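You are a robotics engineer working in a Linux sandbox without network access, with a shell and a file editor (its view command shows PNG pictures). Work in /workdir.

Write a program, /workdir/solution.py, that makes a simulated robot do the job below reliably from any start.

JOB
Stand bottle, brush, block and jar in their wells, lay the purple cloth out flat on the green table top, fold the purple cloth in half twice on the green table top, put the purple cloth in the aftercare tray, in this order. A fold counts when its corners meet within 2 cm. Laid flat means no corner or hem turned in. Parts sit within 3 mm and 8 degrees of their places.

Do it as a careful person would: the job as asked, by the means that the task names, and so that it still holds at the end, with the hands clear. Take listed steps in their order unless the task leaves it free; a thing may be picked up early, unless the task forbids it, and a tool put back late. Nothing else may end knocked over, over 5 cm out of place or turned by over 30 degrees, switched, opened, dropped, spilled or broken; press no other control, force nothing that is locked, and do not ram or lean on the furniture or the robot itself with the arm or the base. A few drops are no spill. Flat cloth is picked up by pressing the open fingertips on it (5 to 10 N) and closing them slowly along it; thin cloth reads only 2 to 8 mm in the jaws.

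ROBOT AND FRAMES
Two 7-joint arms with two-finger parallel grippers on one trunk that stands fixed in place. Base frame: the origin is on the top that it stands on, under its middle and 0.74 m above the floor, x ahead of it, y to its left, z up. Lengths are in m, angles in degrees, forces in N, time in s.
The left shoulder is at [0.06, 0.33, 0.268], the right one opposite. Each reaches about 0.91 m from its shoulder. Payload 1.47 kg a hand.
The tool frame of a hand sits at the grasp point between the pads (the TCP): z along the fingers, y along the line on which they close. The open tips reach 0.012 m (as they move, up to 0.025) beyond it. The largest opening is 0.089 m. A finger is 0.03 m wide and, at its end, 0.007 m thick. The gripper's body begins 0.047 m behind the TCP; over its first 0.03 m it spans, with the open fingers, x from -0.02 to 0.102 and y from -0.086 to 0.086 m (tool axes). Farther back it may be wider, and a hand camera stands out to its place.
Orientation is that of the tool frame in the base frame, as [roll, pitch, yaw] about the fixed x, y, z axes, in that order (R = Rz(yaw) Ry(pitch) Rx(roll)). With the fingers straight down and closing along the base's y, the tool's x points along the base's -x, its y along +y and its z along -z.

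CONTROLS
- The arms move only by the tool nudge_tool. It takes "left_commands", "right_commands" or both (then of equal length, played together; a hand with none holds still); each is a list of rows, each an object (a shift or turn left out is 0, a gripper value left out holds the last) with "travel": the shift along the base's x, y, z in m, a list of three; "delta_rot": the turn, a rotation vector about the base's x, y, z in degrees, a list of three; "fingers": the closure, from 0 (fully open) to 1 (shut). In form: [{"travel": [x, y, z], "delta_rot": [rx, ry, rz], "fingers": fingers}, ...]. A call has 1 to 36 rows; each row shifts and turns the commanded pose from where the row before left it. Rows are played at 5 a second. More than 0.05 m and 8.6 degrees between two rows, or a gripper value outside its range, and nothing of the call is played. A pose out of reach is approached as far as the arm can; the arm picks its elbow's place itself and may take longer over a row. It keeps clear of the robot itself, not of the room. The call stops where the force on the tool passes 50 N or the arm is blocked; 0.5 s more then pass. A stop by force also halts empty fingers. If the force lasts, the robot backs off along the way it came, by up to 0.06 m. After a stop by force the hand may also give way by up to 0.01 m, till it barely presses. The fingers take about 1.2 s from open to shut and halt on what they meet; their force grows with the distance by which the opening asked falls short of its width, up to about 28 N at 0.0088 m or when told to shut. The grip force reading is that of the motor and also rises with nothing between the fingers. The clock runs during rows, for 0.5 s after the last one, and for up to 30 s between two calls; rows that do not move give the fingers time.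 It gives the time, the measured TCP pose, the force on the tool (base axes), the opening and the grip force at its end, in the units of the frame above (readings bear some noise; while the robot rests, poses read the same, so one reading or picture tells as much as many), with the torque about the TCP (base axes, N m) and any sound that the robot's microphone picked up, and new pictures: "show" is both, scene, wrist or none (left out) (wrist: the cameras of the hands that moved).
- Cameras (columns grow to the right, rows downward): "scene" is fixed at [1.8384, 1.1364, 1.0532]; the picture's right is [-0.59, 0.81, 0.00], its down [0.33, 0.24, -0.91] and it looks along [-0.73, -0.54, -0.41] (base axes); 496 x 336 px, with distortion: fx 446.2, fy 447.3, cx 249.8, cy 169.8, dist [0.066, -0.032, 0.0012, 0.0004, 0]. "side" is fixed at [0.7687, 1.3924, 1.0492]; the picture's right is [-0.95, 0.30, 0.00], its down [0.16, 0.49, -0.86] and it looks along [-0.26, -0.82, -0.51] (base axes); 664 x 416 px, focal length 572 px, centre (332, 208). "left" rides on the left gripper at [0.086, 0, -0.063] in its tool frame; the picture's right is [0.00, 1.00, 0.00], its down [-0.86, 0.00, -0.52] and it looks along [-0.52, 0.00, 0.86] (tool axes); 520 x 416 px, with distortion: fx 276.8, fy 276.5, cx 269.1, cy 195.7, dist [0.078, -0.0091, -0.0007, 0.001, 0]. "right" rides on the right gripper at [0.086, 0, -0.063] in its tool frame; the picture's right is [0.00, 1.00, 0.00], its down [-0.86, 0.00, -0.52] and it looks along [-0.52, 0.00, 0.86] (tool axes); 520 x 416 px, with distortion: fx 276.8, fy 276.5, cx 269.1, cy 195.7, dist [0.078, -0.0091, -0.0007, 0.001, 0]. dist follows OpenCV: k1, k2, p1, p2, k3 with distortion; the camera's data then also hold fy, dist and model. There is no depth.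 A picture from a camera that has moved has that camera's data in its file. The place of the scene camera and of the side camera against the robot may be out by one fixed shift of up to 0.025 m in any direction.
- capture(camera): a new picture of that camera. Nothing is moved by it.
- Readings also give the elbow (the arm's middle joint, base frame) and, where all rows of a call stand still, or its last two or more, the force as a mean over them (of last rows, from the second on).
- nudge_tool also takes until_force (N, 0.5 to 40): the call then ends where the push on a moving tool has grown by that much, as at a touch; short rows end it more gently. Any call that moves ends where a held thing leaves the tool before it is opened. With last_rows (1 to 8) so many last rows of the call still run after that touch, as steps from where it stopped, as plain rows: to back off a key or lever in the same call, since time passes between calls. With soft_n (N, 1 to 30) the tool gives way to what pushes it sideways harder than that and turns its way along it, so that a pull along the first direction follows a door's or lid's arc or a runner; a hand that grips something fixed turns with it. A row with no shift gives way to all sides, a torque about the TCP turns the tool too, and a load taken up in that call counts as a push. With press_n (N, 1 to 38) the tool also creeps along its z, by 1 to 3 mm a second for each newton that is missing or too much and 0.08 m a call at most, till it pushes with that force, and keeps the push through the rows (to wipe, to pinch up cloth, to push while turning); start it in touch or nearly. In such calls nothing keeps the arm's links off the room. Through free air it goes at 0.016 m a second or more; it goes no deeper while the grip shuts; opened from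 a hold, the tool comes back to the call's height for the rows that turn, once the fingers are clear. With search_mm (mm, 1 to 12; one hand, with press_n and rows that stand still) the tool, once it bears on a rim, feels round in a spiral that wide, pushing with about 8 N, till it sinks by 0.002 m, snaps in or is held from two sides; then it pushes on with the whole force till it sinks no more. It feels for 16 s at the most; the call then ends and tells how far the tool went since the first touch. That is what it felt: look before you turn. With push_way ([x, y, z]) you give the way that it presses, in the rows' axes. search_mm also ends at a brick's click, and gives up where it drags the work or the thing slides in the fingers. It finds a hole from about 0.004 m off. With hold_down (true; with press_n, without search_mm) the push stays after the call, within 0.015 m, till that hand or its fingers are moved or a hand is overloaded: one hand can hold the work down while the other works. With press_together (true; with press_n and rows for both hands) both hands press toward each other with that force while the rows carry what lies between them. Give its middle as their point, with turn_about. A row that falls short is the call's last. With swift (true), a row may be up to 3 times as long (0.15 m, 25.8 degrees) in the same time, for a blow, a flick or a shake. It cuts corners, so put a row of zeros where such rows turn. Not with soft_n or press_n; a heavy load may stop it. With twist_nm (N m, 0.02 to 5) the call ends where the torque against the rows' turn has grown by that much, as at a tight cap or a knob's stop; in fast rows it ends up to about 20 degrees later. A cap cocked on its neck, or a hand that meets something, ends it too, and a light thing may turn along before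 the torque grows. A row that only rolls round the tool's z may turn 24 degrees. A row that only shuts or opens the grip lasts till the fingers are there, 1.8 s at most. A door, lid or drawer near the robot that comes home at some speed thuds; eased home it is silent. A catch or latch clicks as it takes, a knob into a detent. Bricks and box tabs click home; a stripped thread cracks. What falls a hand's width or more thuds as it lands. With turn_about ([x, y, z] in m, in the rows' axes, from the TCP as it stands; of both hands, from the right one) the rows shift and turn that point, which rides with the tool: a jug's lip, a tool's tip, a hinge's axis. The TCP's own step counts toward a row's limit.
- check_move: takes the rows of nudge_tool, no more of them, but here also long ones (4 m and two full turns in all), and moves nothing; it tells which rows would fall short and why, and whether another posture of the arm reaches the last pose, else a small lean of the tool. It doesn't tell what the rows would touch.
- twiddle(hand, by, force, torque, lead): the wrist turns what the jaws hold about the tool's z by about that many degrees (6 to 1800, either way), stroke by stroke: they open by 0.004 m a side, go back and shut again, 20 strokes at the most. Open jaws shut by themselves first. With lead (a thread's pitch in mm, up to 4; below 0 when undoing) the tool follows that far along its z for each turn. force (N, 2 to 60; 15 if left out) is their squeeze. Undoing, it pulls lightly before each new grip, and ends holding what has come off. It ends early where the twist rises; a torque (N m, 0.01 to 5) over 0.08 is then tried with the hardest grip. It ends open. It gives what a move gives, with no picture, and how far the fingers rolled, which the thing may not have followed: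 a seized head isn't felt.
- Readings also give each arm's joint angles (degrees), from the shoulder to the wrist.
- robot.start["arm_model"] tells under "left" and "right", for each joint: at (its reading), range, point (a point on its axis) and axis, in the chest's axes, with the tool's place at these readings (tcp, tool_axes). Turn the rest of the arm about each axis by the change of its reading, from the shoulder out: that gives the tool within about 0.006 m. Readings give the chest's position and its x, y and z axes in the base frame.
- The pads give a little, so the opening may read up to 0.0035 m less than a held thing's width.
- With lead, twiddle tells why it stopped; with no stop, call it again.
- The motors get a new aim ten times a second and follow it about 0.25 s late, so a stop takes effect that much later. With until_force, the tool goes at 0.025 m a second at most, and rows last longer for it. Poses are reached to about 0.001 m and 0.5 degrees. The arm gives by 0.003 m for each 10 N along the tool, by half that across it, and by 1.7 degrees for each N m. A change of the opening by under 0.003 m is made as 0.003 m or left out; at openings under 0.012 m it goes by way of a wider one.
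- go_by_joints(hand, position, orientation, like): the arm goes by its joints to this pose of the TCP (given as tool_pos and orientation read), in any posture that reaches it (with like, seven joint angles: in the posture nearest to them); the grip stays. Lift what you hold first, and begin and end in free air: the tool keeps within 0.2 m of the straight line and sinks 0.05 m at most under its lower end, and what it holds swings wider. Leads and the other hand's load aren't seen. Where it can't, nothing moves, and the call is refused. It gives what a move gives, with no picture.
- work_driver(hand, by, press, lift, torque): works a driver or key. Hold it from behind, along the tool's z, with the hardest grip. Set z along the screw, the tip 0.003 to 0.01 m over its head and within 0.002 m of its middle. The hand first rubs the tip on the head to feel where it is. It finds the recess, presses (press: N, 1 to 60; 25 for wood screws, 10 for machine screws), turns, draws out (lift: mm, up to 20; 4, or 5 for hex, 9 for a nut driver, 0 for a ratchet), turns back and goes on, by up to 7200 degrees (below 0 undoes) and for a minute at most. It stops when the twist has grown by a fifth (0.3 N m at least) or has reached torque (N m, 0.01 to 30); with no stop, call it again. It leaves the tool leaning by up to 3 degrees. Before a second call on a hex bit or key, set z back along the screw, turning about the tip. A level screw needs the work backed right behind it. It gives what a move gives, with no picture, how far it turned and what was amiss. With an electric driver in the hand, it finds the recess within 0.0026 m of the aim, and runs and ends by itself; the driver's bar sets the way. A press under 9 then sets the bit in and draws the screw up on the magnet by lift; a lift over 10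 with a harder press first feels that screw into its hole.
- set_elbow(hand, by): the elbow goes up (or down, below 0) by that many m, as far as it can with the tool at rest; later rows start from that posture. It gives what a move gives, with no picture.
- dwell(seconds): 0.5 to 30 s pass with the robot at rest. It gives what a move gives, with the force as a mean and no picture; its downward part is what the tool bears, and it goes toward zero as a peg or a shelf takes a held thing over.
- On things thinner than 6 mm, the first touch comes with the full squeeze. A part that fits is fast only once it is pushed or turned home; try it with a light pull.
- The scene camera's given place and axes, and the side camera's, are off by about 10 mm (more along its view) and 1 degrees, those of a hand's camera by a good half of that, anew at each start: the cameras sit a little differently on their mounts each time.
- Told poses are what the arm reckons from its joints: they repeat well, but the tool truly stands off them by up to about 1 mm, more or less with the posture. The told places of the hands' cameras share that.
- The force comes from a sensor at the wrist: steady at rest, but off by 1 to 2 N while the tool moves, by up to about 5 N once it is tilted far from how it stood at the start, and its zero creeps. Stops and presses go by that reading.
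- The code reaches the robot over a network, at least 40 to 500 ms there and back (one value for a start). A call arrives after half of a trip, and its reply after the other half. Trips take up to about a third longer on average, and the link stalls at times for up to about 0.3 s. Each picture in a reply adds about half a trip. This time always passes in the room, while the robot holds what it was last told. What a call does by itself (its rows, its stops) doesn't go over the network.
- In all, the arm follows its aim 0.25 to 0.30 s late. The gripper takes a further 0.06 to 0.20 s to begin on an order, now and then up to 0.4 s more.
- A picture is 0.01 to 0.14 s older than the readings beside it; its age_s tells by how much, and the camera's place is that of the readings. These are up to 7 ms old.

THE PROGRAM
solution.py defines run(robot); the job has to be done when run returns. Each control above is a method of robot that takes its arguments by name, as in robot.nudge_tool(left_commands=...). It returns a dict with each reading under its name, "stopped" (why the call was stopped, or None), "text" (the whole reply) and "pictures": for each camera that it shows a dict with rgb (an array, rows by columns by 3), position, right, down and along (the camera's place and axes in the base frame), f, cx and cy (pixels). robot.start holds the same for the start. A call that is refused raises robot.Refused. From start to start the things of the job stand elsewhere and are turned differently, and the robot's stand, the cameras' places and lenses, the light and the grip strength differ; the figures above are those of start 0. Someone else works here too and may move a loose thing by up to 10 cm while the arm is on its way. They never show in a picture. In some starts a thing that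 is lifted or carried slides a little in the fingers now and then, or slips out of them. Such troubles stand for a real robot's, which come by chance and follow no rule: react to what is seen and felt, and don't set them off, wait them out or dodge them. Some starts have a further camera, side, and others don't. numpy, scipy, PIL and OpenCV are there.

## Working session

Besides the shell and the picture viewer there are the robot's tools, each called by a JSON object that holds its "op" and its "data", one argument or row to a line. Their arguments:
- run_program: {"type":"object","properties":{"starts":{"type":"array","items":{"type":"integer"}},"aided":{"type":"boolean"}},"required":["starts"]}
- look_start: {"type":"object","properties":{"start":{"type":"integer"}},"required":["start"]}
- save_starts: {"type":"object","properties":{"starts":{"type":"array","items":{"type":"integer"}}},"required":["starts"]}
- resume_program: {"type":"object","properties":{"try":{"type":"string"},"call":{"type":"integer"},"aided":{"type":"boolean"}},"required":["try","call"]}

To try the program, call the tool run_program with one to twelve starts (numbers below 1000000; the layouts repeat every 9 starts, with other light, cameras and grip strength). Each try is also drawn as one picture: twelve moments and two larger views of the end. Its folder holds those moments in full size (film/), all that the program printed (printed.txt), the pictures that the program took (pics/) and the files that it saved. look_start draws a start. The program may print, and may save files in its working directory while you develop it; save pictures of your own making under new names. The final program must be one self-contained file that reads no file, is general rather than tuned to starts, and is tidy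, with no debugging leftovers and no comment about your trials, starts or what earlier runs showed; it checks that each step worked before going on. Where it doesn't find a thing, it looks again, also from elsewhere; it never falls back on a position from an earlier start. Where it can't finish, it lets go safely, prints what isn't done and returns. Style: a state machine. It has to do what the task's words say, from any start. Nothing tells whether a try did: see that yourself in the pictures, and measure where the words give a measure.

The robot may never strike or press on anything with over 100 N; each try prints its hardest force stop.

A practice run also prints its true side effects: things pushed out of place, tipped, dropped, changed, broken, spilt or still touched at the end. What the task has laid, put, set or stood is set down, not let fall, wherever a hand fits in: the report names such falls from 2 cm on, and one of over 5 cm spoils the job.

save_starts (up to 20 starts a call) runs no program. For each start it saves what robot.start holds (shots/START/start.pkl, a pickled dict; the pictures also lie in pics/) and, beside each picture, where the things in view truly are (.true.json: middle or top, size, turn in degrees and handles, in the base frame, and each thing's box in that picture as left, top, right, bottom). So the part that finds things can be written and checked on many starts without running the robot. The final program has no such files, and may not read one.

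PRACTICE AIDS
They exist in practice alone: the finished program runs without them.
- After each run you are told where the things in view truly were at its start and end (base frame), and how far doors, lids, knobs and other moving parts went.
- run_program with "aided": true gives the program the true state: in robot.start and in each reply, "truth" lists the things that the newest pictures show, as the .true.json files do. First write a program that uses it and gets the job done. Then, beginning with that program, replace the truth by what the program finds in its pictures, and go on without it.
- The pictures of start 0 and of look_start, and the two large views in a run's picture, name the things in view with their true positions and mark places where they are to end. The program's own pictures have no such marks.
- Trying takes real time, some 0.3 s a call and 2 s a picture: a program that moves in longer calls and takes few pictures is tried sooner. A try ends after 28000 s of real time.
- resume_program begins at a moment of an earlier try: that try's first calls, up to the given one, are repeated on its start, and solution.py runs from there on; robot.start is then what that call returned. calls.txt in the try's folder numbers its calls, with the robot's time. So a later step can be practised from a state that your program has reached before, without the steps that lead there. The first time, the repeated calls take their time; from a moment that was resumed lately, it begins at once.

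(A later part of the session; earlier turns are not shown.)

```bash
cd /workdir && cat src/m_job.py
```

```text
# ---------------------------------------------------------------- the job

class State(enum.Enum):
    SURVEY = enum.auto()
    FIND_PARTS = enum.auto()
    REACH_PART = enum.auto()
    GRIP_PART = enum.auto()
    CARRY_PART = enum.auto()
    SEAT_PART = enum.auto()
    CHECK_PART = enum.auto()
    PUT_BACK_PART = enum.auto()
    SET_DOWN_PART = enum.auto()
    FIND_CLOTH = enum.auto()
    MAKE_ROOM = enum.auto()
    DRAW_CLOTH = enum.auto()
    LAY_FLAT = enum.auto()
    PULL_BACK = enum.auto()
    FOLD_ONCE = enum.auto()
    FOLD_TWICE = enum.auto()
    STOW_CLOTH = enum.auto()
    CHECK_TRAY = enum.auto()
    SHIFT_CLOTH = enum.auto()
    LET_GO = enum.auto()
    FINISH = enum.auto()
    DONE = enum.auto()


CLOTH_STEPS = ("lay the cloth flat", "fold it once", "fold it a second time", "put it in the aftercare tray")
FLAT, STRIP, PACKET, STOWED = range(1, 5)


class Job:
    """The state machine.  Each state's method does its step and returns the next state."""

    MOST_VISITS = {State.FIND_CLOTH: 80, State.DRAW_CLOTH: 12, State.LAY_FLAT: 16, State.PULL_BACK: 16,
                   State.FOLD_ONCE: 6, State.FOLD_TWICE: 8, State.STOW_CLOTH: 6, State.SHIFT_CLOTH: 10}
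    MOST_TROUBLES = 7

    def __init__(self, robot):
        self.rig, self.scene = Rig(robot), Scene()
        self.visits, self.troubles = collections.Counter(), collections.Counter()
        self.views, self.failed_picks = [], []
        self.transfer = self.gripped = self.cloth = self.expected = self.shift = None
        self.trailing = np.array([0, 1.0, 0])
        self.steps_done, self.missed_pinches, self.eased = 0, 0, False

    def run(self):
        state = State.SURVEY
        while state is not State.DONE:
            state = self.step(state)

    def step(self, state):
        self.visits[state] += 1
        if self.visits[state] > self.MOST_VISITS.get(state, 30):
            return State.FINISH
        try:
            return getattr(self, state.name.lower())()
        except (Trouble, self.rig.robot.Refused) as trouble:
            print(f"{state.name}: {trouble}")
            return self.after_trouble(state)

    def after_trouble(self, state):
        self.troubles[state, self.part] += 1
        if state is State.FINISH:
            return State.DONE
        if state is State.GRIP_PART:
            self.failed_picks.append(self.transfer.pick)
        if state in (State.CARRY_PART, State.SEAT_PART) and self.holds_part():
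            return State.PUT_BACK_PART
        return State.FINISH if self.troubles[state, self.part] > self.MOST_TROUBLES else State.LET_GO

    def let_go(self):
        """Free the hands, then look afresh at what is to be done."""
        self.rig.let_go()
        if not (self.scene.tray and self.scene.board):
            return State.SURVEY
        return State.FIND_PARTS if self.part else State.FIND_CLOTH

    def finish(self):
        """Say what, if anything, is not done, and leave the hands empty and clear."""
        undone = [f"stand the {part.name} in its well" for part in PARTS if part not in self.scene.seated]
        undone += CLOTH_STEPS[self.steps_done:]
        print("Not done: " + ", ".join(undone) + "." if undone else "The job is done.")
        self.rig.let_go()
        return State.DONE

    @property
    def part(self):
        return next((part for part in PARTS if part not in self.scene.seated), None)

    def holds_part(self):
        return abs(self.rig.opening("right") - self.transfer.width) < 0.005

    # ------------------------------------------------------------ looking round

    def survey(self):
        """Look at the table from several sides, to find the trays and the cameras' true places."""
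        rig, scene = self.rig, self.scene
        aside = ((0, 0), (0.03, -0.07), (-0.03, 0.05))[self.troubles[State.SURVEY, self.part] % 3]
        for hand, thing, point in (("left", WoodenTray, (0.32, 0.2)), ("right", Tray, (0.32, -0.27))):
            views = [rig.look_at(hand, np.add(point, aside), 0.42, (0, 30, -30, 60, -60)),
                     rig.look_at(hand, np.add(point, aside), 0.34)]
            pose = calibrate_on(views, thing)
            if not pose:
                raise Trouble(f"the {hand} camera's pictures of the tray do not agree")
            if thing is Tray:
                scene.tray = pose
            else:
                scene.board = pose
        scene.update_wells(views)
        self.views = views
        return State.FIND_PARTS if scene.find_parts(views) or scene.seated else State.REACH_PART

    def see_tray(self):
        """A picture of the aftercare tray from its far side, where no part hides another."""
        rig, scene = self.rig, self.scene
        for _ in range(3):
            before = scene.tray
            view = rig.look_at("right", before.apply((-0.04, 0, 0)), 0.3, (180, 200, 160), (0, -12, 12),
                               scene.obstacles())
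            if not scene.update_tray([view]):
                scene.update_tray([rig.look_at("right", (0.33, -0.3), 0.42)])
            elif np.linalg.norm(scene.tray.p - before.p) < 0.03:
                return view
        raise Trouble("the aftercare tray is not to be seen")

    def find_parts(self):
        """See which parts stand in their wells, and look for the others from more and more places."""
        rig, scene = self.rig, self.scene
        self.views = views = [self.see_tray()]
        scene.update_wells(views)
        missing = [part for part in PARTS if part not in scene.seated]
        for point, height, yaws in (((0.36, -0.2), 0.4, (180, 210, 150)), ((0.33, -0.23), 0.36, (270, 240, 90)),
                                    ((0.4, -0.08), 0.36, (180, 150, 210)), ((0.25, -0.12), 0.36, (240, 210, 180))):
            if missing:
                views.append(rig.look_at("right", point, height, yaws))
                scene.update_board(views)
                missing = scene.find_parts(views)
        if self.part in missing:
            raise Trouble(f"the {self.part.name} is not to be seen")
        return State.REACH_PART if self.part else State.FIND_CLOTH

    # ------------------------------------------------------------ the parts

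    def reach_part(self):
        """Hover over the part and make sure that it still stands there."""
        rig, scene, part = self.rig, self.scene, self.part
        before = scene.loose[part]
        plan = plan_transfer(rig, part, before, part.seat(scene.tray), scene.obstacles(part), self.failed_picks)
        rig.travel("right", plan.hover, [plan.pick, *plan.way, plan.place, plan.place.raised(0.1)],
                   0.08, scene.obstacles(), plan.posture)
        now = scene.find_part([rig.look("right")] + ([] if plan.into_well else self.views), part)
        if not now:
            raise Trouble(f"the {part.name} is not where it was")
        shift = part.middle(now) - part.middle(before)
        if np.linalg.norm(shift) > 0.005 or abs(now.R[:, 2] @ before.R[:, 2]) < 0.99:
            return State.REACH_PART
        self.transfer = replace(plan, pick=plan.pick.shifted(shift))
        return State.GRIP_PART

    def grip_part(self):
        rig, part, plan = self.rig, self.part, self.transfer
        rig.move({"right": [plan.hover]}, openings={"right": plan.width + 0.016}, rest=2)
        if rig.move({"right": [plan.pick]}, 0.025, rest=1, until_force=6):
            raise Trouble(f"the fingers met something on the way to the {part.name}")
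        rig.grip({"right": plan.width - 0.012}, steps=3)
        if not self.holds_part():
            raise Trouble(f"the fingers did not close on the {part.name}")
        if plan.into_well:
            view = self.scene.of_held(rig.look("right"), part)
            held = foot_in_view(view, part, view.tool @ plan.grasp.inverse())
            self.transfer = replace(plan, grasp=held.inverse() @ view.tool)
            self.gripped = pose_in_hand(view, part, self.transfer.grasp.inverse())
        del self.scene.loose[part]
        return State.CARRY_PART

    def carry_part(self):
        rig, plan = self.rig, self.transfer
        rig.move({"right": plan.way[:1]}, 0.1)
        rig.move({"right": [*plan.way[1:], plan.place.raised(0.032)]}, 0.15, rest=2)
        return State.SEAT_PART if plan.into_well else State.SET_DOWN_PART

    def seat_part(self):
        """Line the part up with its well by a picture that shows both, and lower it in."""
        rig, scene, part, plan = self.rig, self.scene, self.part, self.transfer
        if not self.holds_part():
            raise Trouble(f"the {part.name} has slipped out")
        view = rig.look("right")
        slide = pose_in_hand(scene.of_held(view, part), part, self.gripped) @ self.gripped.inverse()
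        held = slide @ plan.grasp.inverse()
        print('slide', held.p - plan.grasp.inverse().p, held.turn_to(plan.grasp.inverse()))
        if np.linalg.norm(held.apply(part.corners) - plan.grasp.local(part.corners), axis=1).max() < 0.003:
            held = plan.grasp.inverse()
        held = foot_in_view(scene.of_held(view, part), part, view.tool @ held)
        if not scene.update_tray([view], [held.apply(part.corners)]):
            raise Trouble("the tray is not where it was")
        seat = scene.well_in_view(view, part, held)
        spin = bearing(held.R[:, 0]) if part.round else bearing(seat.R[:, 0])
        upright = turn(UP, wrap(spin - bearing(held.R[:, 0]), 180) + bearing(held.R[:, 0]))
        place = Pose(seat.p, upright) @ held.inverse() @ view.tool
        place = Pose(place.p + rig.aim["right"].p - view.tool.p, place.R)
        print('step', place.p - rig.aim['right'].p, rig.aim['right'].turn_to(place))
        rig.move({"right": [place.raised(0.028)]}, 0.05, rest=1)
        rig.move({"right": [place.raised(-0.004)]}, 0.02, until_force=5)
        if rig.pose("right").p[2] > place.p[2] + 0.006:
            rig.play({"right": [{}] * 5}, press_n=6, search_mm=4, push_way=[0, 0, -1])
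        if rig.pose("right").p[2] > place.p[2] + 0.012:
            rig.move({"right": [place.raised(0.032)]}, 0.05, rest=2)
            raise Trouble(f"the {part.name} does not go into its well")
        rig.grip({"right": plan.width + 0.008})
        rig.move({"right": [rig.aim["right"].raised(0.07)]}, 0.1, rest=1)
        return State.CHECK_PART

    def check_part(self):
        scene, part = self.scene, self.part
        views = [self.rig.look("right")]
        body = part.seat(scene.tray).apply(part.corners)
        if not (scene.update_tray(views, [body]) and scene.sits_in_well(views, part)):
            return State.FIND_PARTS
        scene.seated.add(part)
        return State.REACH_PART if self.part in scene.loose else State.FIND_PARTS

    def put_back_part(self):
        """Set the held part down where it came from, so that the hand is free to look round."""
        rig, plan = self.rig, self.transfer
        way = [rig.aim["right"], *plan.way[::-1]]
        nearest = 1 + int(np.argmin([np.linalg.norm(pose.p - way[0].p) for pose in way[1:]]))
        rig.move({"right": way[nearest:]}, 0.1)
        self.transfer = replace(plan, place=plan.pick)
        return State.SET_DOWN_PART

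    def set_down_part(self):
        rig, plan = self.rig, self.transfer
        rig.move({"right": [plan.place.raised(-0.006)]}, 0.025, until_force=3)
        rig.grip({"right": plan.width + 0.012}, steps=3)
        rig.withdraw({"right": 0.09 * UP})
        return State.FIND_PARTS

    # ------------------------------------------------------------ the cloth

    def park(self, hand):
        place = np.array([0.4, 0.26 if hand == "left" else -0.41, 0.22])
        if np.linalg.norm(self.rig.aim[hand].p - place) > 0.02:
            self.rig.travel(hand, Pose(place, hand_axes(180)), obstacles=self.scene.obstacles())

    def see_cloth(self, z=0.002):
        """Get the whole cloth into one picture, looking where it should be and then elsewhere."""
        rig, scene = self.rig, self.scene
        places = [scene.board.p if self.expected is None else self.expected, (0.36, -0.13), (0.34, 0.2), (0.33, -0.3)]
        for attempt in range(7):
            if not places:
                break
            place = places.pop(0)
            hand, other = HANDS if place[1] > 0.05 else HANDS[::-1]
            self.park(other)
            view = rig.look_at(hand, (np.clip(place[0], 0.3, 0.42), place[1]), 0.39 + 0.015 * attempt,
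                               obstacles=scene.obstacles())
            self.cloth = cloth = Patch.seen_in(view, z)
            if cloth and not len(cloth.cut):
                self.expected = cloth.middle
                return view
            if cloth:
                places.insert(0, cloth.middle + 0.025 * unit(cloth.cut.mean(0) - cloth.middle))
        raise Trouble("the cloth is not to be seen")

    def find_cloth(self):
        """See how the cloth lies, and so what is to be done with it next."""
        scene = self.scene
        view = self.see_cloth()
        cloth, half = self.cloth, CLOTH_SIDE / 2
        scene.update_edge([view])
        scene.update_board([view])
        if view.camera is self.rig.cameras["right"] and not scene.update_tray([view]):
            self.see_tray()
        print('cloth', cloth.corners[:, :2].round(4).tolist(), cloth.sides, round(cloth.area / CLOTH_SIDE ** 2, 3))
        if self.steps_done >= PACKET and scene.in_compartment(cloth.middle[None], 0.0):
            return State.CHECK_TRAY
        play = 0.004 * np.clip(1 + self.visits[State.LAY_FLAT], 2, 4)
        if cloth.is_rectangle(CLOTH_SIDE, CLOTH_SIDE, play) and cloth.middle[1] < 0.05:
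            self.steps_done = FLAT
            return State.FOLD_ONCE
        if self.steps_done in (FLAT, STRIP) and cloth.is_rectangle(CLOTH_SIDE, half, 0.014):
            self.steps_done = STRIP
            self.shift = shift_to_edge(cloth, CLOTH_SIDE, scene.edge, STRIP_OVERHANG)
            return State.SHIFT_CLOTH if self.shift else State.FOLD_TWICE
        if self.steps_done in (STRIP, PACKET) and cloth.is_rectangle(half, half, 0.016):
            self.steps_done = PACKET
            self.shift = shift_to_edge(cloth, half, scene.edge, PACKET_OVERHANG)
            return State.SHIFT_CLOTH if self.shift else State.STOW_CLOTH
        self.steps_done = 0
        if cloth.middle[1] > 0.05:
            return State.MAKE_ROOM
        if cloth.outline[:, 0].max() > scene.edge - 0.004 and pulling_bars(cloth, cloth.near_side):
            return State.PULL_BACK
        return State.LAY_FLAT if cloth.hems(self.trailing) and self.missed_pinches < 3 else State.DRAW_CLOTH

    def make_room(self):
        """Where the trays stand too close for the cloth, ease the wooden one aside."""
        rig, scene = self.rig, self.scene
        if self.eased or flat_spot(scene.obstacles(), scene.edge)[1] > 0.012:
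            return State.DRAW_CLOTH
        board = Pose(scene.board.p, turn(UP, wrap(bearing(scene.board.R[:, 0]), 180)))
        along, depth = easing_push(board, scene.tray, scene.edge)
        print('push', along, depth)
        R, touch = hand_axes(bearing(board.R[:, 0]) + 180), -WoodenTray.size[1] / 2 - 0.014
        way = [tips_at(board.apply((along, touch + y, z)), R) for y, z in
               ((-0.011, 0.05), (-0.011, 0.005), (depth, 0.005), (depth - 0.012, 0.005), (depth - 0.012, 0.06))]
        self.park("right")
        rig.travel("left", way[0], way[1:], 0.0, scene.obstacles())
        rig.move({"left": way[1:2]}, 0.05, rest=3)
        self.eased = True
        rig.move({"left": way[2:3]}, 0.025, until_force=12)
        rig.move({"left": [rig.aim["left"].shifted(pose.p - way[2].p) for pose in way[3:]]}, 0.08)
        return State.FIND_CLOTH

    def draw_cloth(self):
        """Pinch the middle of the cloth's right edge and draw it out onto the free table."""
        rig, scene = self.rig, self.scene
        spot, _ = flat_spot(scene.obstacles(), scene.edge)
        left = np.array([0, 1.0, 0])
        way = drawing_way(self.cloth, spot, scene)
        self.park("right")
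        rig.travel("left", way[0], way[1:], EDGE_PINCH, scene.obstacles())
        rig.pinch(["left"], left)
        rig.move({"left": way[1:]}, 0.1, rest=2)
        rig.stroke(["left"], 0.032, -left, 5, press_n=3)
        rig.withdraw({"left": 0.06 * UP})
        self.expected, self.trailing, self.missed_pinches = spot.p, left, 0
        return State.FIND_CLOTH

    def lay_flat(self):
        """Take the cloth by two corners, let it hang, and sweep it out till that hem hangs over the table's edge.

        The sweep is brisk, so that the lower corners trail and cannot tuck themselves under.
        """
        rig, scene = self.rig, self.scene
        spot, _ = flat_spot(scene.obstacles(), scene.edge)
        plans = laying_plans(self.cloth, self.trailing, 0.008 * self.missed_pinches, spot)
        try:
            paths = rig.bring_both(HEM_PINCH, scene.obstacles(), plans)
        except OutOfReach:
            return State.DRAW_CLOTH
        inward = unit(sum(path[2].p - path[1].p for path in paths.values()) * (1, 1, 0))
        rig.move({hand: path[1:2] for hand, path in paths.items()}, rest=1)
        self.missed_pinches += 1
        rig.pinch(HANDS, inward)
        self.missed_pinches = 0
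        rig.carry({hand: path[2:7] for hand, path in paths.items()})
        rig.carry({hand: path[7:] for hand, path in paths.items()}, 0.5, swift=True)
        rig.stroke(HANDS, 0.05, spot.R[:, 0], 4)
        rig.withdraw(dict.fromkeys(HANDS, (0.01, 0, 0.06)))
        self.expected, self.trailing = spot.apply((0.03, 0, 0)), -spot.R[:, 0]
        return State.FIND_CLOTH

    def pull_back(self):
        """Press on the near corners and slide the cloth back onto the table, which smooths its far hem."""
        rig, scene = self.rig, self.scene
        spot, _ = flat_spot(scene.obstacles(), scene.edge)
        paths = rig.bring_both(0.003, scene.obstacles(), [ways_to_hold(pulling_bars(self.cloth, spot))])
        rig.move({hand: path[1:2] for hand, path in paths.items()}, 0.12, rest=1)
        rig.move({hand: path[2:3] for hand, path in paths.items()}, 0.04, rest=1)
        rig.slide({hand: path[3] for hand, path in paths.items()})
        self.expected = spot.p
        return State.FIND_CLOTH

    def fold_once(self):
        """Lift the flat cloth by its middle line, so that its halves meet, and sweep them out together."""
        rig, scene, corners = self.rig, self.scene, self.cloth.corners
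        near, far = corners[[0, 3]].mean(0), corners[[1, 2]].mean(0)
        crease = np.array([scene.edge - 0.012 - CLOTH_SIDE / 2, self.cloth.middle[1] + 0.105, 0])
        bars = halving_bars(near, far, crease)
        paths = rig.bring_both(HEM_PINCH, scene.obstacles(), [ways_to_hold(bars, HANDS)])
        rig.move({hand: [path[1].raised(0.07)] for hand, path in paths.items()}, rest=2)
        rig.move({hand: [path[1].shifted(self.centring(hand, near, far))] for hand, path in paths.items()}, 0.1, rest=1)
        rig.pinch(HANDS)
        rig.carry({hand: path[2:5] for hand, path in paths.items()})
        rig.carry({hand: path[5:] for hand, path in paths.items()}, 0.5, swift=True)
        rig.stroke(HANDS, 0.03, np.array([0, 1.0, 0]), 3)
        rig.withdraw(dict.fromkeys(HANDS, (0, 0.02, 0.05)), 0.06)
        return State.FIND_CLOTH

    def centring(self, hand, near, far):
        """The shift that brings a hand over the cloth's middle line, by a close look at the end that it hovers over."""
        view = self.rig.look(hand)
        share = 0.1 if view.tool.p[0] < (near[0] + far[0]) / 2 else 0.9
        line, cloth = Pose(near + share * (far - near), turn(UP, bearing(far - near))), Patch.seen_in(view)
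        offset = cloth.off_middle(line) if cloth else None
        print('centring', hand, line.p, offset)
        return (offset or 0.0) * line.R[:, 1]

    def fold_twice(self):
        """Scoop up the strip's end where it overhangs the table, and turn it over like a page."""
        rig, scene, corners = self.rig, self.scene, self.cloth.corners
        length = min(self.cloth.sides[0], CLOTH_SIDE - BLUR) * unit(corners[1] - corners[0])
        moves = {hand: page_turn(hand, near + length + (0, 0.014 * side, 0), near + (0, 0.009 * side - 0.002, 0),
                                 scene.edge)
                 for hand, near, side in (("right", corners[0], 1), ("left", corners[3], -1))}
        rig.bring_both(0.003, scene.obstacles(), [[{hand: sum(parts, []) for hand, parts in moves.items()}]])
        come, shut, arc, away = ({hand: parts[k] for hand, parts in moves.items()} for k in range(4))
        rig.scoop(come, shut)
        rig.carry(arc)
        rig.stroke(HANDS, 0.05, np.array([-1.0, 0, 0]), 5)
        rig.move({hand: path[1:] for hand, path in away.items()}, 0.08)
        return State.FIND_CLOTH

    def stow_cloth(self):
        """Scoop up the packet by its crease and lay it into the tray's compartment."""
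        rig, scene = self.rig, self.scene
        come, shut, way, away = stowing_way(self.cloth, scene.edge, scene.tray)
        rig.travel("right", come[0], come[1:] + shut + way + away, MAX_OPENING, scene.obstacles())
        rig.scoop({"right": come}, {"right": shut})
        rig.carry({"right": way}, 0.06)
        rig.stroke(["right"], 0.02, -scene.tray.R[:, 1], 3)
        rig.withdraw({"right": 0.1 * UP}, 0.06)
        self.expected = scene.tray.apply((Tray.compartment_x, 0, 0))
        return State.CHECK_TRAY

    def check_tray(self):
        """See that the folded cloth lies within its compartment, and the parts still in their wells."""
        scene = self.scene
        scene.update_wells([self.see_tray()])
        self.see_cloth(Tray.floor + 0.004)
        cloth, half = self.cloth, CLOTH_SIDE / 2
        print('cloth', cloth.corners[:, :2].round(4).tolist(), cloth.sides, round(cloth.area / CLOTH_SIDE ** 2, 3))
        if not scene.in_compartment(cloth.middle[None], 0.0):
            return State.FIND_CLOTH
        if not cloth.is_rectangle(half, half, 0.025):
            self.steps_done = 0
            return State.FIND_CLOTH
        if not scene.in_compartment(cloth.outline, 0.004):
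            goal = scene.tray.apply((Tray.compartment_x, 0, 0))
            lead = 0.02 * unit(goal - cloth.middle)
            self.shift = [Pose(point + lead, scene.tray.R) for point in (cloth.middle, goal)]
            return State.SHIFT_CLOTH
        self.steps_done = STOWED
        return State.FIND_PARTS if self.part else State.FINISH

    def shift_cloth(self):
        """Press spread fingertips on the folded cloth, and slide it to where it is wanted."""
        rig, obstacles, opening = self.rig, self.scene.obstacles(), 0.07
        start, goal = self.shift
        stages = (start.raised(0.06), start.raised(0.02), goal.raised(0.005))
        ways = [[tips_at(pose.p, pose.R @ hand_axes(yaw)) for pose in stages] for yaw in (180, 0, 270, 90)]
        way = max(ways, key=lambda way: min(hand_clearance(way, opening, obstacles), 0.01))
        self.park("left")
        rig.travel("right", way[0], way[1:], opening, obstacles)
        rig.move({"right": way[1:2]}, 0.05, rest=1)
        rig.slide({"right": way[2]})
        self.expected = self.cloth.middle + goal.p - start.p
        return State.FIND_CLOTH


def run(robot):
    Job(robot).run()
```

```bash
cd /workdir && cat src/h_cloth.py src/i_fold.py
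```

```text
# ---------------------------------------------------------------- the cloth's outline

CLOTH_SIDE = 0.277
BLUR = 0.004  # what the rounding of its corners in a picture takes off a side


@dataclass(frozen=True, eq=False)
class Patch:
    """The cloth as one picture shows it."""
    outline: np.ndarray  # on the table, counterclockwise, 2 mm a point
    cut: np.ndarray  # the points where it runs out of sight

    @staticmethod
    def seen_in(view, z=0.002):
        purple = cv2.morphologyEx((view.labels == PURPLE).astype(np.uint8), cv2.MORPH_OPEN, np.ones((3, 3)))
        mask = cv2.dilate(purple, np.ones((5, 5))) & (view.tint[..., 1] > 0.22)
        mask = cv2.resize(cv2.GaussianBlur(mask * 255.0, (0, 0), 0.7), None, fx=2, fy=2) > 110
        contours = cv2.findContours(mask.astype(np.uint8), cv2.RETR_EXTERNAL, cv2.CHAIN_APPROX_NONE)[0]
        for contour in sorted(contours, key=cv2.contourArea, reverse=True)[:3]:
            pixels = contour[:, 0] / 2 - 0.25
            ring = view.on_plane(np.vstack([pixels, pixels[:1]]), z) * (1, 1, 0)
            area = cv2.contourArea(ring[:, :2].astype(np.float32), oriented=True)
            if abs(area) > 0.003 and over_table(ring).mean() > 0.3:
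                near = pixels[:, None] + block_points((-4, 4), (-4, 4), (0,))[:, :2]
                cut = ring[:-1][(view.label_at(near) == HIDDEN).any(1)]
                ring = ndimage.gaussian_filter1d(ring[::int(np.sign(area))], 1.5, axis=0, mode="wrap")
                run = np.r_[0, np.cumsum(np.linalg.norm(np.diff(ring, axis=0), axis=1))]
                outline = np.stack([np.interp(np.arange(0, run[-1], 0.002), run, axis) for axis in ring.T], 1)
                return Patch(outline, cut)
        return None

    @property
    def area(self):
        return cv2.contourArea(self.outline[:, :2].astype(np.float32))

    @property
    def middle(self):
        return (self.outline.min(0) + self.outline.max(0)) / 2

    @property
    def angle(self):
        return wrap(cv2.minAreaRect(self.outline[:, :2].astype(np.float32))[2], 90)

    @property
    def near_side(self):
        """The middle of the near side of the tightest rectangle round it, facing the far one."""
        R = turn(UP, self.angle)
        low, high = (self.outline @ R).min(0), (self.outline @ R).max(0)
        return Pose(R @ (low[0], (low[1] + high[1]) / 2, 0), R)

    @property
    def far_side(self):
        """The middle of its far side, with the axes of near_side."""
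        near = self.near_side
        local = near.local(self.outline)
        middle = local[(np.abs(local[:, 1]) < 0.03) & (local[:, 0] > local[:, 0].mean())]
        return near @ Pose(np.array([np.median(middle[:, 0]), 0, 0]), np.eye(3))

    @property
    def corners(self):
        """The outermost points toward the near right, far right, far left and near left."""
        diagonals = np.array([heading(self.angle + k) for k in (-135, -45, 45, 135)])
        return self.outline[(self.outline @ diagonals.T).argmax(0)]

    @property
    def sides(self):
        """The lengths of the right, far, left and near side."""
        return np.linalg.norm(np.roll(self.corners, -1, 0) - self.corners, axis=1)

    def covers(self, points):
        """How far inside the outline each point lies."""
        ring = self.outline[:, :2].astype(np.float32)
        return np.array([cv2.pointPolygonTest(ring, (float(x), float(y)), True) for x, y, _ in points])

    def onto(self, point):
        """The point if it lies on the cloth, else the nearest one that lies well on it."""
        steps = np.arange(-0.05, 0.051, 0.0025)
        points = point + block_points(steps, steps, (0,))
        costs = np.linalg.norm(points - point, axis=1) + 3 * np.maximum(0.009 - self.covers(points), 0)
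        return point if self.covers([point])[0] > 0.002 else points[costs.argmin()]

    def off_middle(self, pose):
        """How far to the left of the pose the middle between the side hems lies, or None if they don't both show."""
        local = pose.local(self.outline)
        band = local[np.abs(local[:, 0]) < 0.012, 1]
        print('band', band.size and (band.min(), band.max()))
        return (band.min() + band.max()) / 2 if band.size and abs(np.ptp(band) - CLOTH_SIDE) < 0.012 else None

    def is_rectangle(self, length, width, tolerance):
        """Whether it is an even rectangle of that length along x and that width, with all its corners."""
        corners = self.corners
        diagonals = np.linalg.norm(corners[:2] - corners[2:], axis=1)
        quad = cv2.contourArea(corners[:, :2].astype(np.float32))
        length, width = length - BLUR, width - BLUR
        return (np.abs(self.sides - (length, width, length, width)).max() < tolerance
                and np.abs(diagonals - np.hypot(length, width)).max() < 1.3 * tolerance
                and abs(self.area - quad) < tolerance * (length + width) / 2)

    def hems(self, facing):
        """Pairs of corners with a whole side of the cloth between them, as (flaw, corner, corner).

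        The flaw is the smaller, the cleaner a side is and the more it looks along `facing`.
        Going from the first corner to the second, the cloth lies on the right.
        """
        ring = self.outline
        back, ahead = unit(np.roll(ring, 10, 0) - ring), unit(np.roll(ring, -10, 0) - ring)
        sharp = np.sum(back * ahead, 1) - 2 * (np.cross(ahead, back)[:, 2] < 0)
        tips = np.flatnonzero((sharp == ndimage.maximum_filter1d(sharp, 17, mode="wrap")) & (sharp > -0.65))
        found = []
        for i, j in itertools.permutations(tips, 2):
            edge = np.roll(ring, -i, 0)[:(j - i) % len(ring) + 1]
            length, inward = np.linalg.norm(ring[j] - ring[i]), np.cross(UP, unit(ring[j] - ring[i]))
            flaw = (abs(length - CLOTH_SIDE) + 0.5 * np.abs((edge - ring[i]) @ inward).max()
                    + 0.015 * (abs(sharp[i]) + abs(sharp[j])) + 0.008 * (1 + inward @ facing))
            if flaw < 0.09 and 0.17 < length < CLOTH_SIDE + 0.015:
                found.append((flaw, ring[j], ring[i]))
        print('hems', [(round(f, 3), a[:2].round(3).tolist(), b[:2].round(3).tolist()) for f, a, b in sorted(found, key=rating)[:3]])
        return sorted(found, key=rating)[:3]


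class TableEdge:
    """The middle of the table's far edge, which runs along the y axis of its pose."""

    @staticmethod
    def outline(view, pose):
        strip = rectangle(0.05, 0.21, 0)[[0, 1, 3, 2]] - (0.05, 0, 0)
        return samples_within(visible_samples(view, pose, strip, (1, 1, 1), PURPLE), (-0.001, -0.2, -1), (1, 0.2, 1))
# ---------------------------------------------------------------- ways of the hands with the cloth

EDGE_PINCH, HEM_PINCH = 0.028, 0.036
MOST_SHIFT = 0.04  # of the wooden tray, to make room
FOLD_SKEW = 0.5  # lets the lower layer reach farther, by what the outside of the second fold takes up


def tips_at(point, R):
    """The pose that puts the shut fingertips at the point."""
    return Pose(np.asarray(point, float) - TIP * R[:, 2], R)


def bar_paths(bars, first, yaws):
    """Each hand's poses at the ends of a bar, given as rows of (middle, bearing, roll, length).

    The hand `first` has the end from which the bearing runs; the roll points the fingers to its right.
    """
    second = HANDS[1 - HANDS.index(first)]
    return {hand: [tips_at(middle + end * length / 2 * heading(angle),
                           turn(heading(angle), -roll) @ hand_axes(angle + yaw))
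                   for middle, angle, roll, length in bars]
            for hand, end, yaw in zip((first, second), (-1, 1), yaws)}


def ways_to_hold(bars, firsts=("left",)):
    """The paths for a bar, with each hand's camera facing either way along it."""
    return (bar_paths(bars, first, yaws) for first in firsts for yaws in ((180, 180), (0, 180), (180, 0), (0, 0)))


def flat_spot(obstacles, edge):
    """Where the cloth can be swept out with the most room at its sides, and that room."""
    half = CLOTH_SIDE / 2
    border = block_points(np.linspace(-half - 0.05, half, 34), (-half, half), (0.012,))
    y, yaw = block_points(np.arange(-0.22, -0.03, 0.003), range(-12, 13, 2), (0,)).T[:2]
    axes = turn(UP, yaw[:, None])
    middles = np.c_[edge - 0.018 - half * np.abs(axes[:, 0, :2]).sum(1), y, 0 * y]
    points = middles[:, None] + border @ axes.transpose(0, 2, 1)
    room = np.min([box.distance(points).min(1) for box in obstacles], 0)
    best = (np.minimum(room, 0.035) - 0.0007 * np.abs(yaw) - 0.05 * np.abs(y + 0.13)).argmax()
    return Pose(middles[best], axes[best]), room[best]


def easing_push(board, tray, edge):
    """Where along the wooden tray's right side to push and how far, for the most room from the least shift."""
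    def merit(push):
        along, depth = push
        shift = depth * WoodenTray.stance ** 2 / (WoodenTray.stance ** 2 + along ** 2)
        pushed = board.nudged(np.array([0, shift, 0, 0, 0, np.degrees(shift * along) / WoodenTray.stance ** 2]))
        room = flat_spot([Box(pushed, WoodenTray.size), Box(tray, Tray.size)], edge)[1]
        return min(room, 0.021) - 0.1 * shift - (shift > MOST_SHIFT)

    return max(itertools.product(np.linspace(-0.135, 0.135, 5), np.arange(0.012, 0.07, 0.005)), key=merit)


def drawing_way(cloth, spot, scene):
    """From a pinch near the middle of the cloth's right edge, off any rim, across the spot to the aftercare tray."""
    R, middle = hand_axes(180), cloth.middle[0] - 0.012
    others = [box for box in scene.obstacles() if box.pose is not scene.board]

    def pinch_at(x, inset):
        edge = cloth.outline[np.abs(cloth.outline[:, 0] - x) < 0.015]
        return np.array([x, edge[edge[:, 1] < edge[:, 1].mean(), 1].max() + inset + EDGE_PINCH / 2, 0])

    def room(point):
        pads = point + block_points((-0.015, 0.015), np.linspace(-1, 1, 5) * (EDGE_PINCH / 2 + 0.008), (0,))
        beyond = (np.abs(scene.board.local(pads)[:, :2]) - np.array(WoodenTray.size[:2]) / 2).max(1)
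        return min(np.abs(beyond + 0.005).min() - 0.005, hand_clearance([tips_at(point, R)], EDGE_PINCH, others), 0.008)

    reach = min(0.06, 0.3 * np.ptp(cloth.outline[:, 0]))
    grips = [(dx, inset, pinch_at(middle + dx, inset))
             for dx in np.linspace(-reach, reach, 25) for inset in (0.008, 0.02, 0.035, 0.05, 0.07)]
    _, grip = max(((min(room(p), 2 * room(p)) - 0.1 * abs(dx) - 0.3 * inset, p) for dx, inset, p in grips), key=rating)
    x = spot.p[0] + grip[0] - middle - 0.004
    end = np.array([x, scene.tray.apply((x - scene.tray.p[0], 0.097, 0))[1] + 0.05, 0.004])
    farthest = np.array([x, max(end[1] - 0.022, spot.p[1] - 0.13), 0.008])
    end[1] = max(end[1], farthest[1])
    print('draw', grip, room(grip), end)
    return [tips_at(p, R) for p in (grip + 0.035 * UP, grip + 0.05 * UP, at_height(0.4 * end + 0.6 * grip, 0.06),
                                    farthest + (0, 0.06, 0.032), farthest, end)]


def pinches_at(cloth, a, b, inset):
    """Where to pinch the cloth near the ends of the hem a-b."""
    along = unit(b - a)
    inward = (inset + HEM_PINCH / 2) * np.cross(along, UP)
    return [cloth.onto(corner + inward + end * (0.009 + inset / 2) * along) for corner, end in ((a, 1), (b, -1))]


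def laying_bars(a, b, turned_over, spot):
    """From pinches at a and b, up till the cloth hangs free, and out over the table's edge."""
    middle, span, inward = (a + b) / 2, np.linalg.norm(b - a), np.cross(unit(b - a), UP)
    end = bearing(spot.R[:, 0]) - 90
    twist = wrap(bearing(b - a) - end + 180 * turned_over)
    pinch = [(middle + z * UP, end + twist, 0, span) for z in (0.15, 0.012)]
    lift = [(middle + 0.02 * inward + 0.05 * UP, end + twist, 0),
            (0.7 * spot.apply((0, 0, 0.2)) + 0.3 * at_height(middle, 0.2), end + 0.75 * twist, 0),
            (spot.apply((-0.02, 0, 0.28)), end + 0.2 * twist, 15)]
    sweep = [(-0.09, 0.28, 28), (-0.168, 0.248, 35), (-0.088, 0.219, 28), (-0.009, 0.183, 21), (0.062, 0.136, 14),
             (0.103, 0.101, 8), (0.132, 0.076, 3), (0.153, 0.056, 0), (0.167, 0.04, 0), (0.176, 0.025, 0),
             (0.182, 0.012, 0)]
    return pinch + [(*bar, span - 0.004) for bar in lift + [(spot.apply((u, 0, z)), end, roll) for u, z, roll in sweep]]


def laying_plans(cloth, facing, deeper, spot):
    """For each hem, the likeliest first, the ways to take it; turning the cloth over comes second."""
    options = [(flaw + 0.02 * turned_over, a, b, turned_over)
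               for flaw, a, b in cloth.hems(facing) for turned_over in (False, True)]
    return ([paths for inset in (0.004, 0.015)
             for paths in ways_to_hold(laying_bars(*pinches_at(cloth, a, b, inset + deeper), turned_over, spot))]
            for _, a, b, turned_over in sorted(options, key=rating))


def pulling_bars(cloth, spot):
    """Fingertips stroke the near corners outward, press on them, and draw the cloth back to the spot.

    Where the near hem is not whole, they press on the nearest stretch of cloth that is wide enough.
    """
    def bars(near, down, hold, inner_span, span):
        start, end = bearing(near.R[:, 0]) - 90, bearing(spot.R[:, 0]) - 90
        return [(near.apply(down + 0.15 * UP), start, 0, inner_span), (near.apply(down), start, 0, inner_span),
                (near.apply(hold), start, 0, span), (spot.apply(hold - (CLOTH_SIDE / 2, 0, 0)), end, 0, span + 0.002)]

    right, left = cloth.corners[[0, 3]]
    if abs(cloth.sides[3] - CLOTH_SIDE) < 0.025:
        near = Pose((right + left) / 2, turn(UP, bearing(left - right) - 90))
        down, hold = block_points((0.035, 0.007), (0,), (0.004,))
        return bars(near, down, hold, CLOTH_SIDE - 0.085, CLOTH_SIDE - 0.024)
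    near, across = cloth.near_side, np.linspace(-1, 1, 59) * (CLOTH_SIDE / 2 - 0.022)
    for depth in np.arange(0.014, 0.15, 0.01):
        covered = across[cloth.covers(near.apply(block_points((depth,), across, (0,)))) > 0.007]
        if len(covered) and np.ptp(covered) > 0.15:
            hold = np.array([depth, (covered[0] + covered[-1]) / 2, 0.012])
            return bars(near, hold + 0.01 * UP, hold, np.ptp(covered), np.ptp(covered))
    return None


def halving_bars(near, far, crease):
    """From a pinch at both ends of the cloth's middle line, up, and out toward the left to the crease's place."""
    middle, span = (near + far) / 2, np.linalg.norm(far - near) - 0.022
    start = bearing(far - near) + FOLD_SKEW
    lift = [(middle + z * UP, start, 0, span) for z in (0.15, 0.012, 0.15)]
    sweep = [(-0.215, 0.145, 12), (-0.215, 0.136, 20), (-0.135, 0.112, 24), (-0.07, 0.064, 25), (-0.032, 0.032, 25),
             (-0.012, 0.016, 25), (-0.004, 0.009, 25), (0, 0.005, 25)]
    return lift + [(crease + (0, y, z), 0, roll, span) for y, z, roll in sweep]


SCOOP_ROLL = 32
STRIP_OVERHANG, PACKET_OVERHANG = 0.014, 0.010


def shift_to_edge(cloth, length, edge, overhang):
    """Where to press on the folded cloth and where to slide that place, unless its end overhangs as it should."""
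    far = cloth.far_side
    if abs(far.p[0] - edge - overhang) < 0.0065 and abs(cloth.angle) < 5:
        return None
    goal = Pose(np.array([edge + overhang, far.p[1], 0]), np.eye(3))
    back = Pose(np.array([-0.036 if goal.p[0] > far.p[0] else 0.04 - length, 0, 0]), np.eye(3))
    return far @ back, goal @ back


def scoop_pose(point, axes, roll, opening):
    """The pose, rolled from those axes toward the table, that puts the far fingertip's inner edge at the point."""
    R = turn((0, 1, 0), roll) @ axes
    outward = R[:, 1] * np.sign(R[0, 1])
    return Pose(point - (tip_reach(opening) + 0.0015) * R[:, 2] - opening / 2 * outward, R)


def scoop_at(brink, axes, depth):
    """Poses that bring one finger up under cloth that overhangs the table's edge, and those in which they shut."""
    way = [(0.03, 0.17), (0.03, 0.02), (0.03, -0.031), (0.007, -0.031),
           (0.003, -0.004), (-0.001, 0.007), (-0.005, 0.009)]
    come = [scoop_pose(brink + (x, 0, z), axes, SCOOP_ROLL - 14 * (z > 0.1), MAX_OPENING) for x, z in way]
    shut = [scoop_pose(brink + (-0.005 - (depth - 0.005) * share ** 2, 0, 0.009), axes, SCOOP_ROLL,
                       MAX_OPENING + share * (0.003 - MAX_OPENING)) for share in np.linspace(0, 1, 9)[1:]]
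    return come, shut


def page_turn(hand, far, near, edge):
    """Poses that scoop up the hem at `far`, turn it over onto `near`, and come away; the hands lean apart."""
    axes, brink = hand_axes(270 if hand == "left" else 90, -13), np.array([edge, far[1], 0])
    held = brink + (-0.013, 0, 0.009)
    laid = near + (far[0] - edge + 0.024, 0, 0.017)
    bow = ((0.15, 0.035), (0.35, 0.072), (0.55, 0.083), (0.79, 0.074), (0.9, 0.045), (0.968, 0.018), (1, 0))
    arc = [scoop_pose(held + share * (laid - held) + z * UP, axes,
                      SCOOP_ROLL - (SCOOP_ROLL + 5) * min(1, 1.4 * share), 0.003) for share, z in bow]
    away = [arc[-1].shifted((x, 0, z)) for x, z in ((-0.024, 0), (-0.024, 0.04), (0.06, 0.11))]
    return *scoop_at(brink, axes, 0.013), arc, away


def stowing_way(cloth, edge, tray):
    """Poses that scoop up the packet by its crease, swing it round to face the tray, and draw it over the rim."""
    def crease_at(point, angle, roll):
        return tips_at(point, turn(heading(angle + 90), roll) @ hand_axes(angle + 90))

    def compartment(y, z):
        return tray.apply((Tray.compartment_x + 0.002, y, z))

    crease = cloth.far_side.p
    brink = np.array([edge, crease[1], 0])
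    end = bearing(tray.R[:, 0]) - 90 - bearing(crease - cloth.corners[[0, 3]].mean(0))
    middle = crease - (0.07, 0, 0)
    pivot = [crease_at(middle + share ** 2 * (compartment(0.24, 0) - middle) + 0.05 * heading(share * end)
                       + (0.03 * np.sin(np.pi * share), 0, 0.02), share * end, SCOOP_ROLL * (1 - share / 2))
             for share in (0.25, 0.5, 0.75, 1)]
    bow = ((0.13, 0.045, 16), (0.03, 0.05, 10), (-0.03, 0.035, 2), (crease[0] - edge - 0.062, 0.018, 0))
    over = [crease_at(compartment(y, z), end, roll) for y, z, roll in bow]
    return *scoop_at(brink, hand_axes(90), 0.008), pivot + over, [over[-1].raised(0.1)]
```

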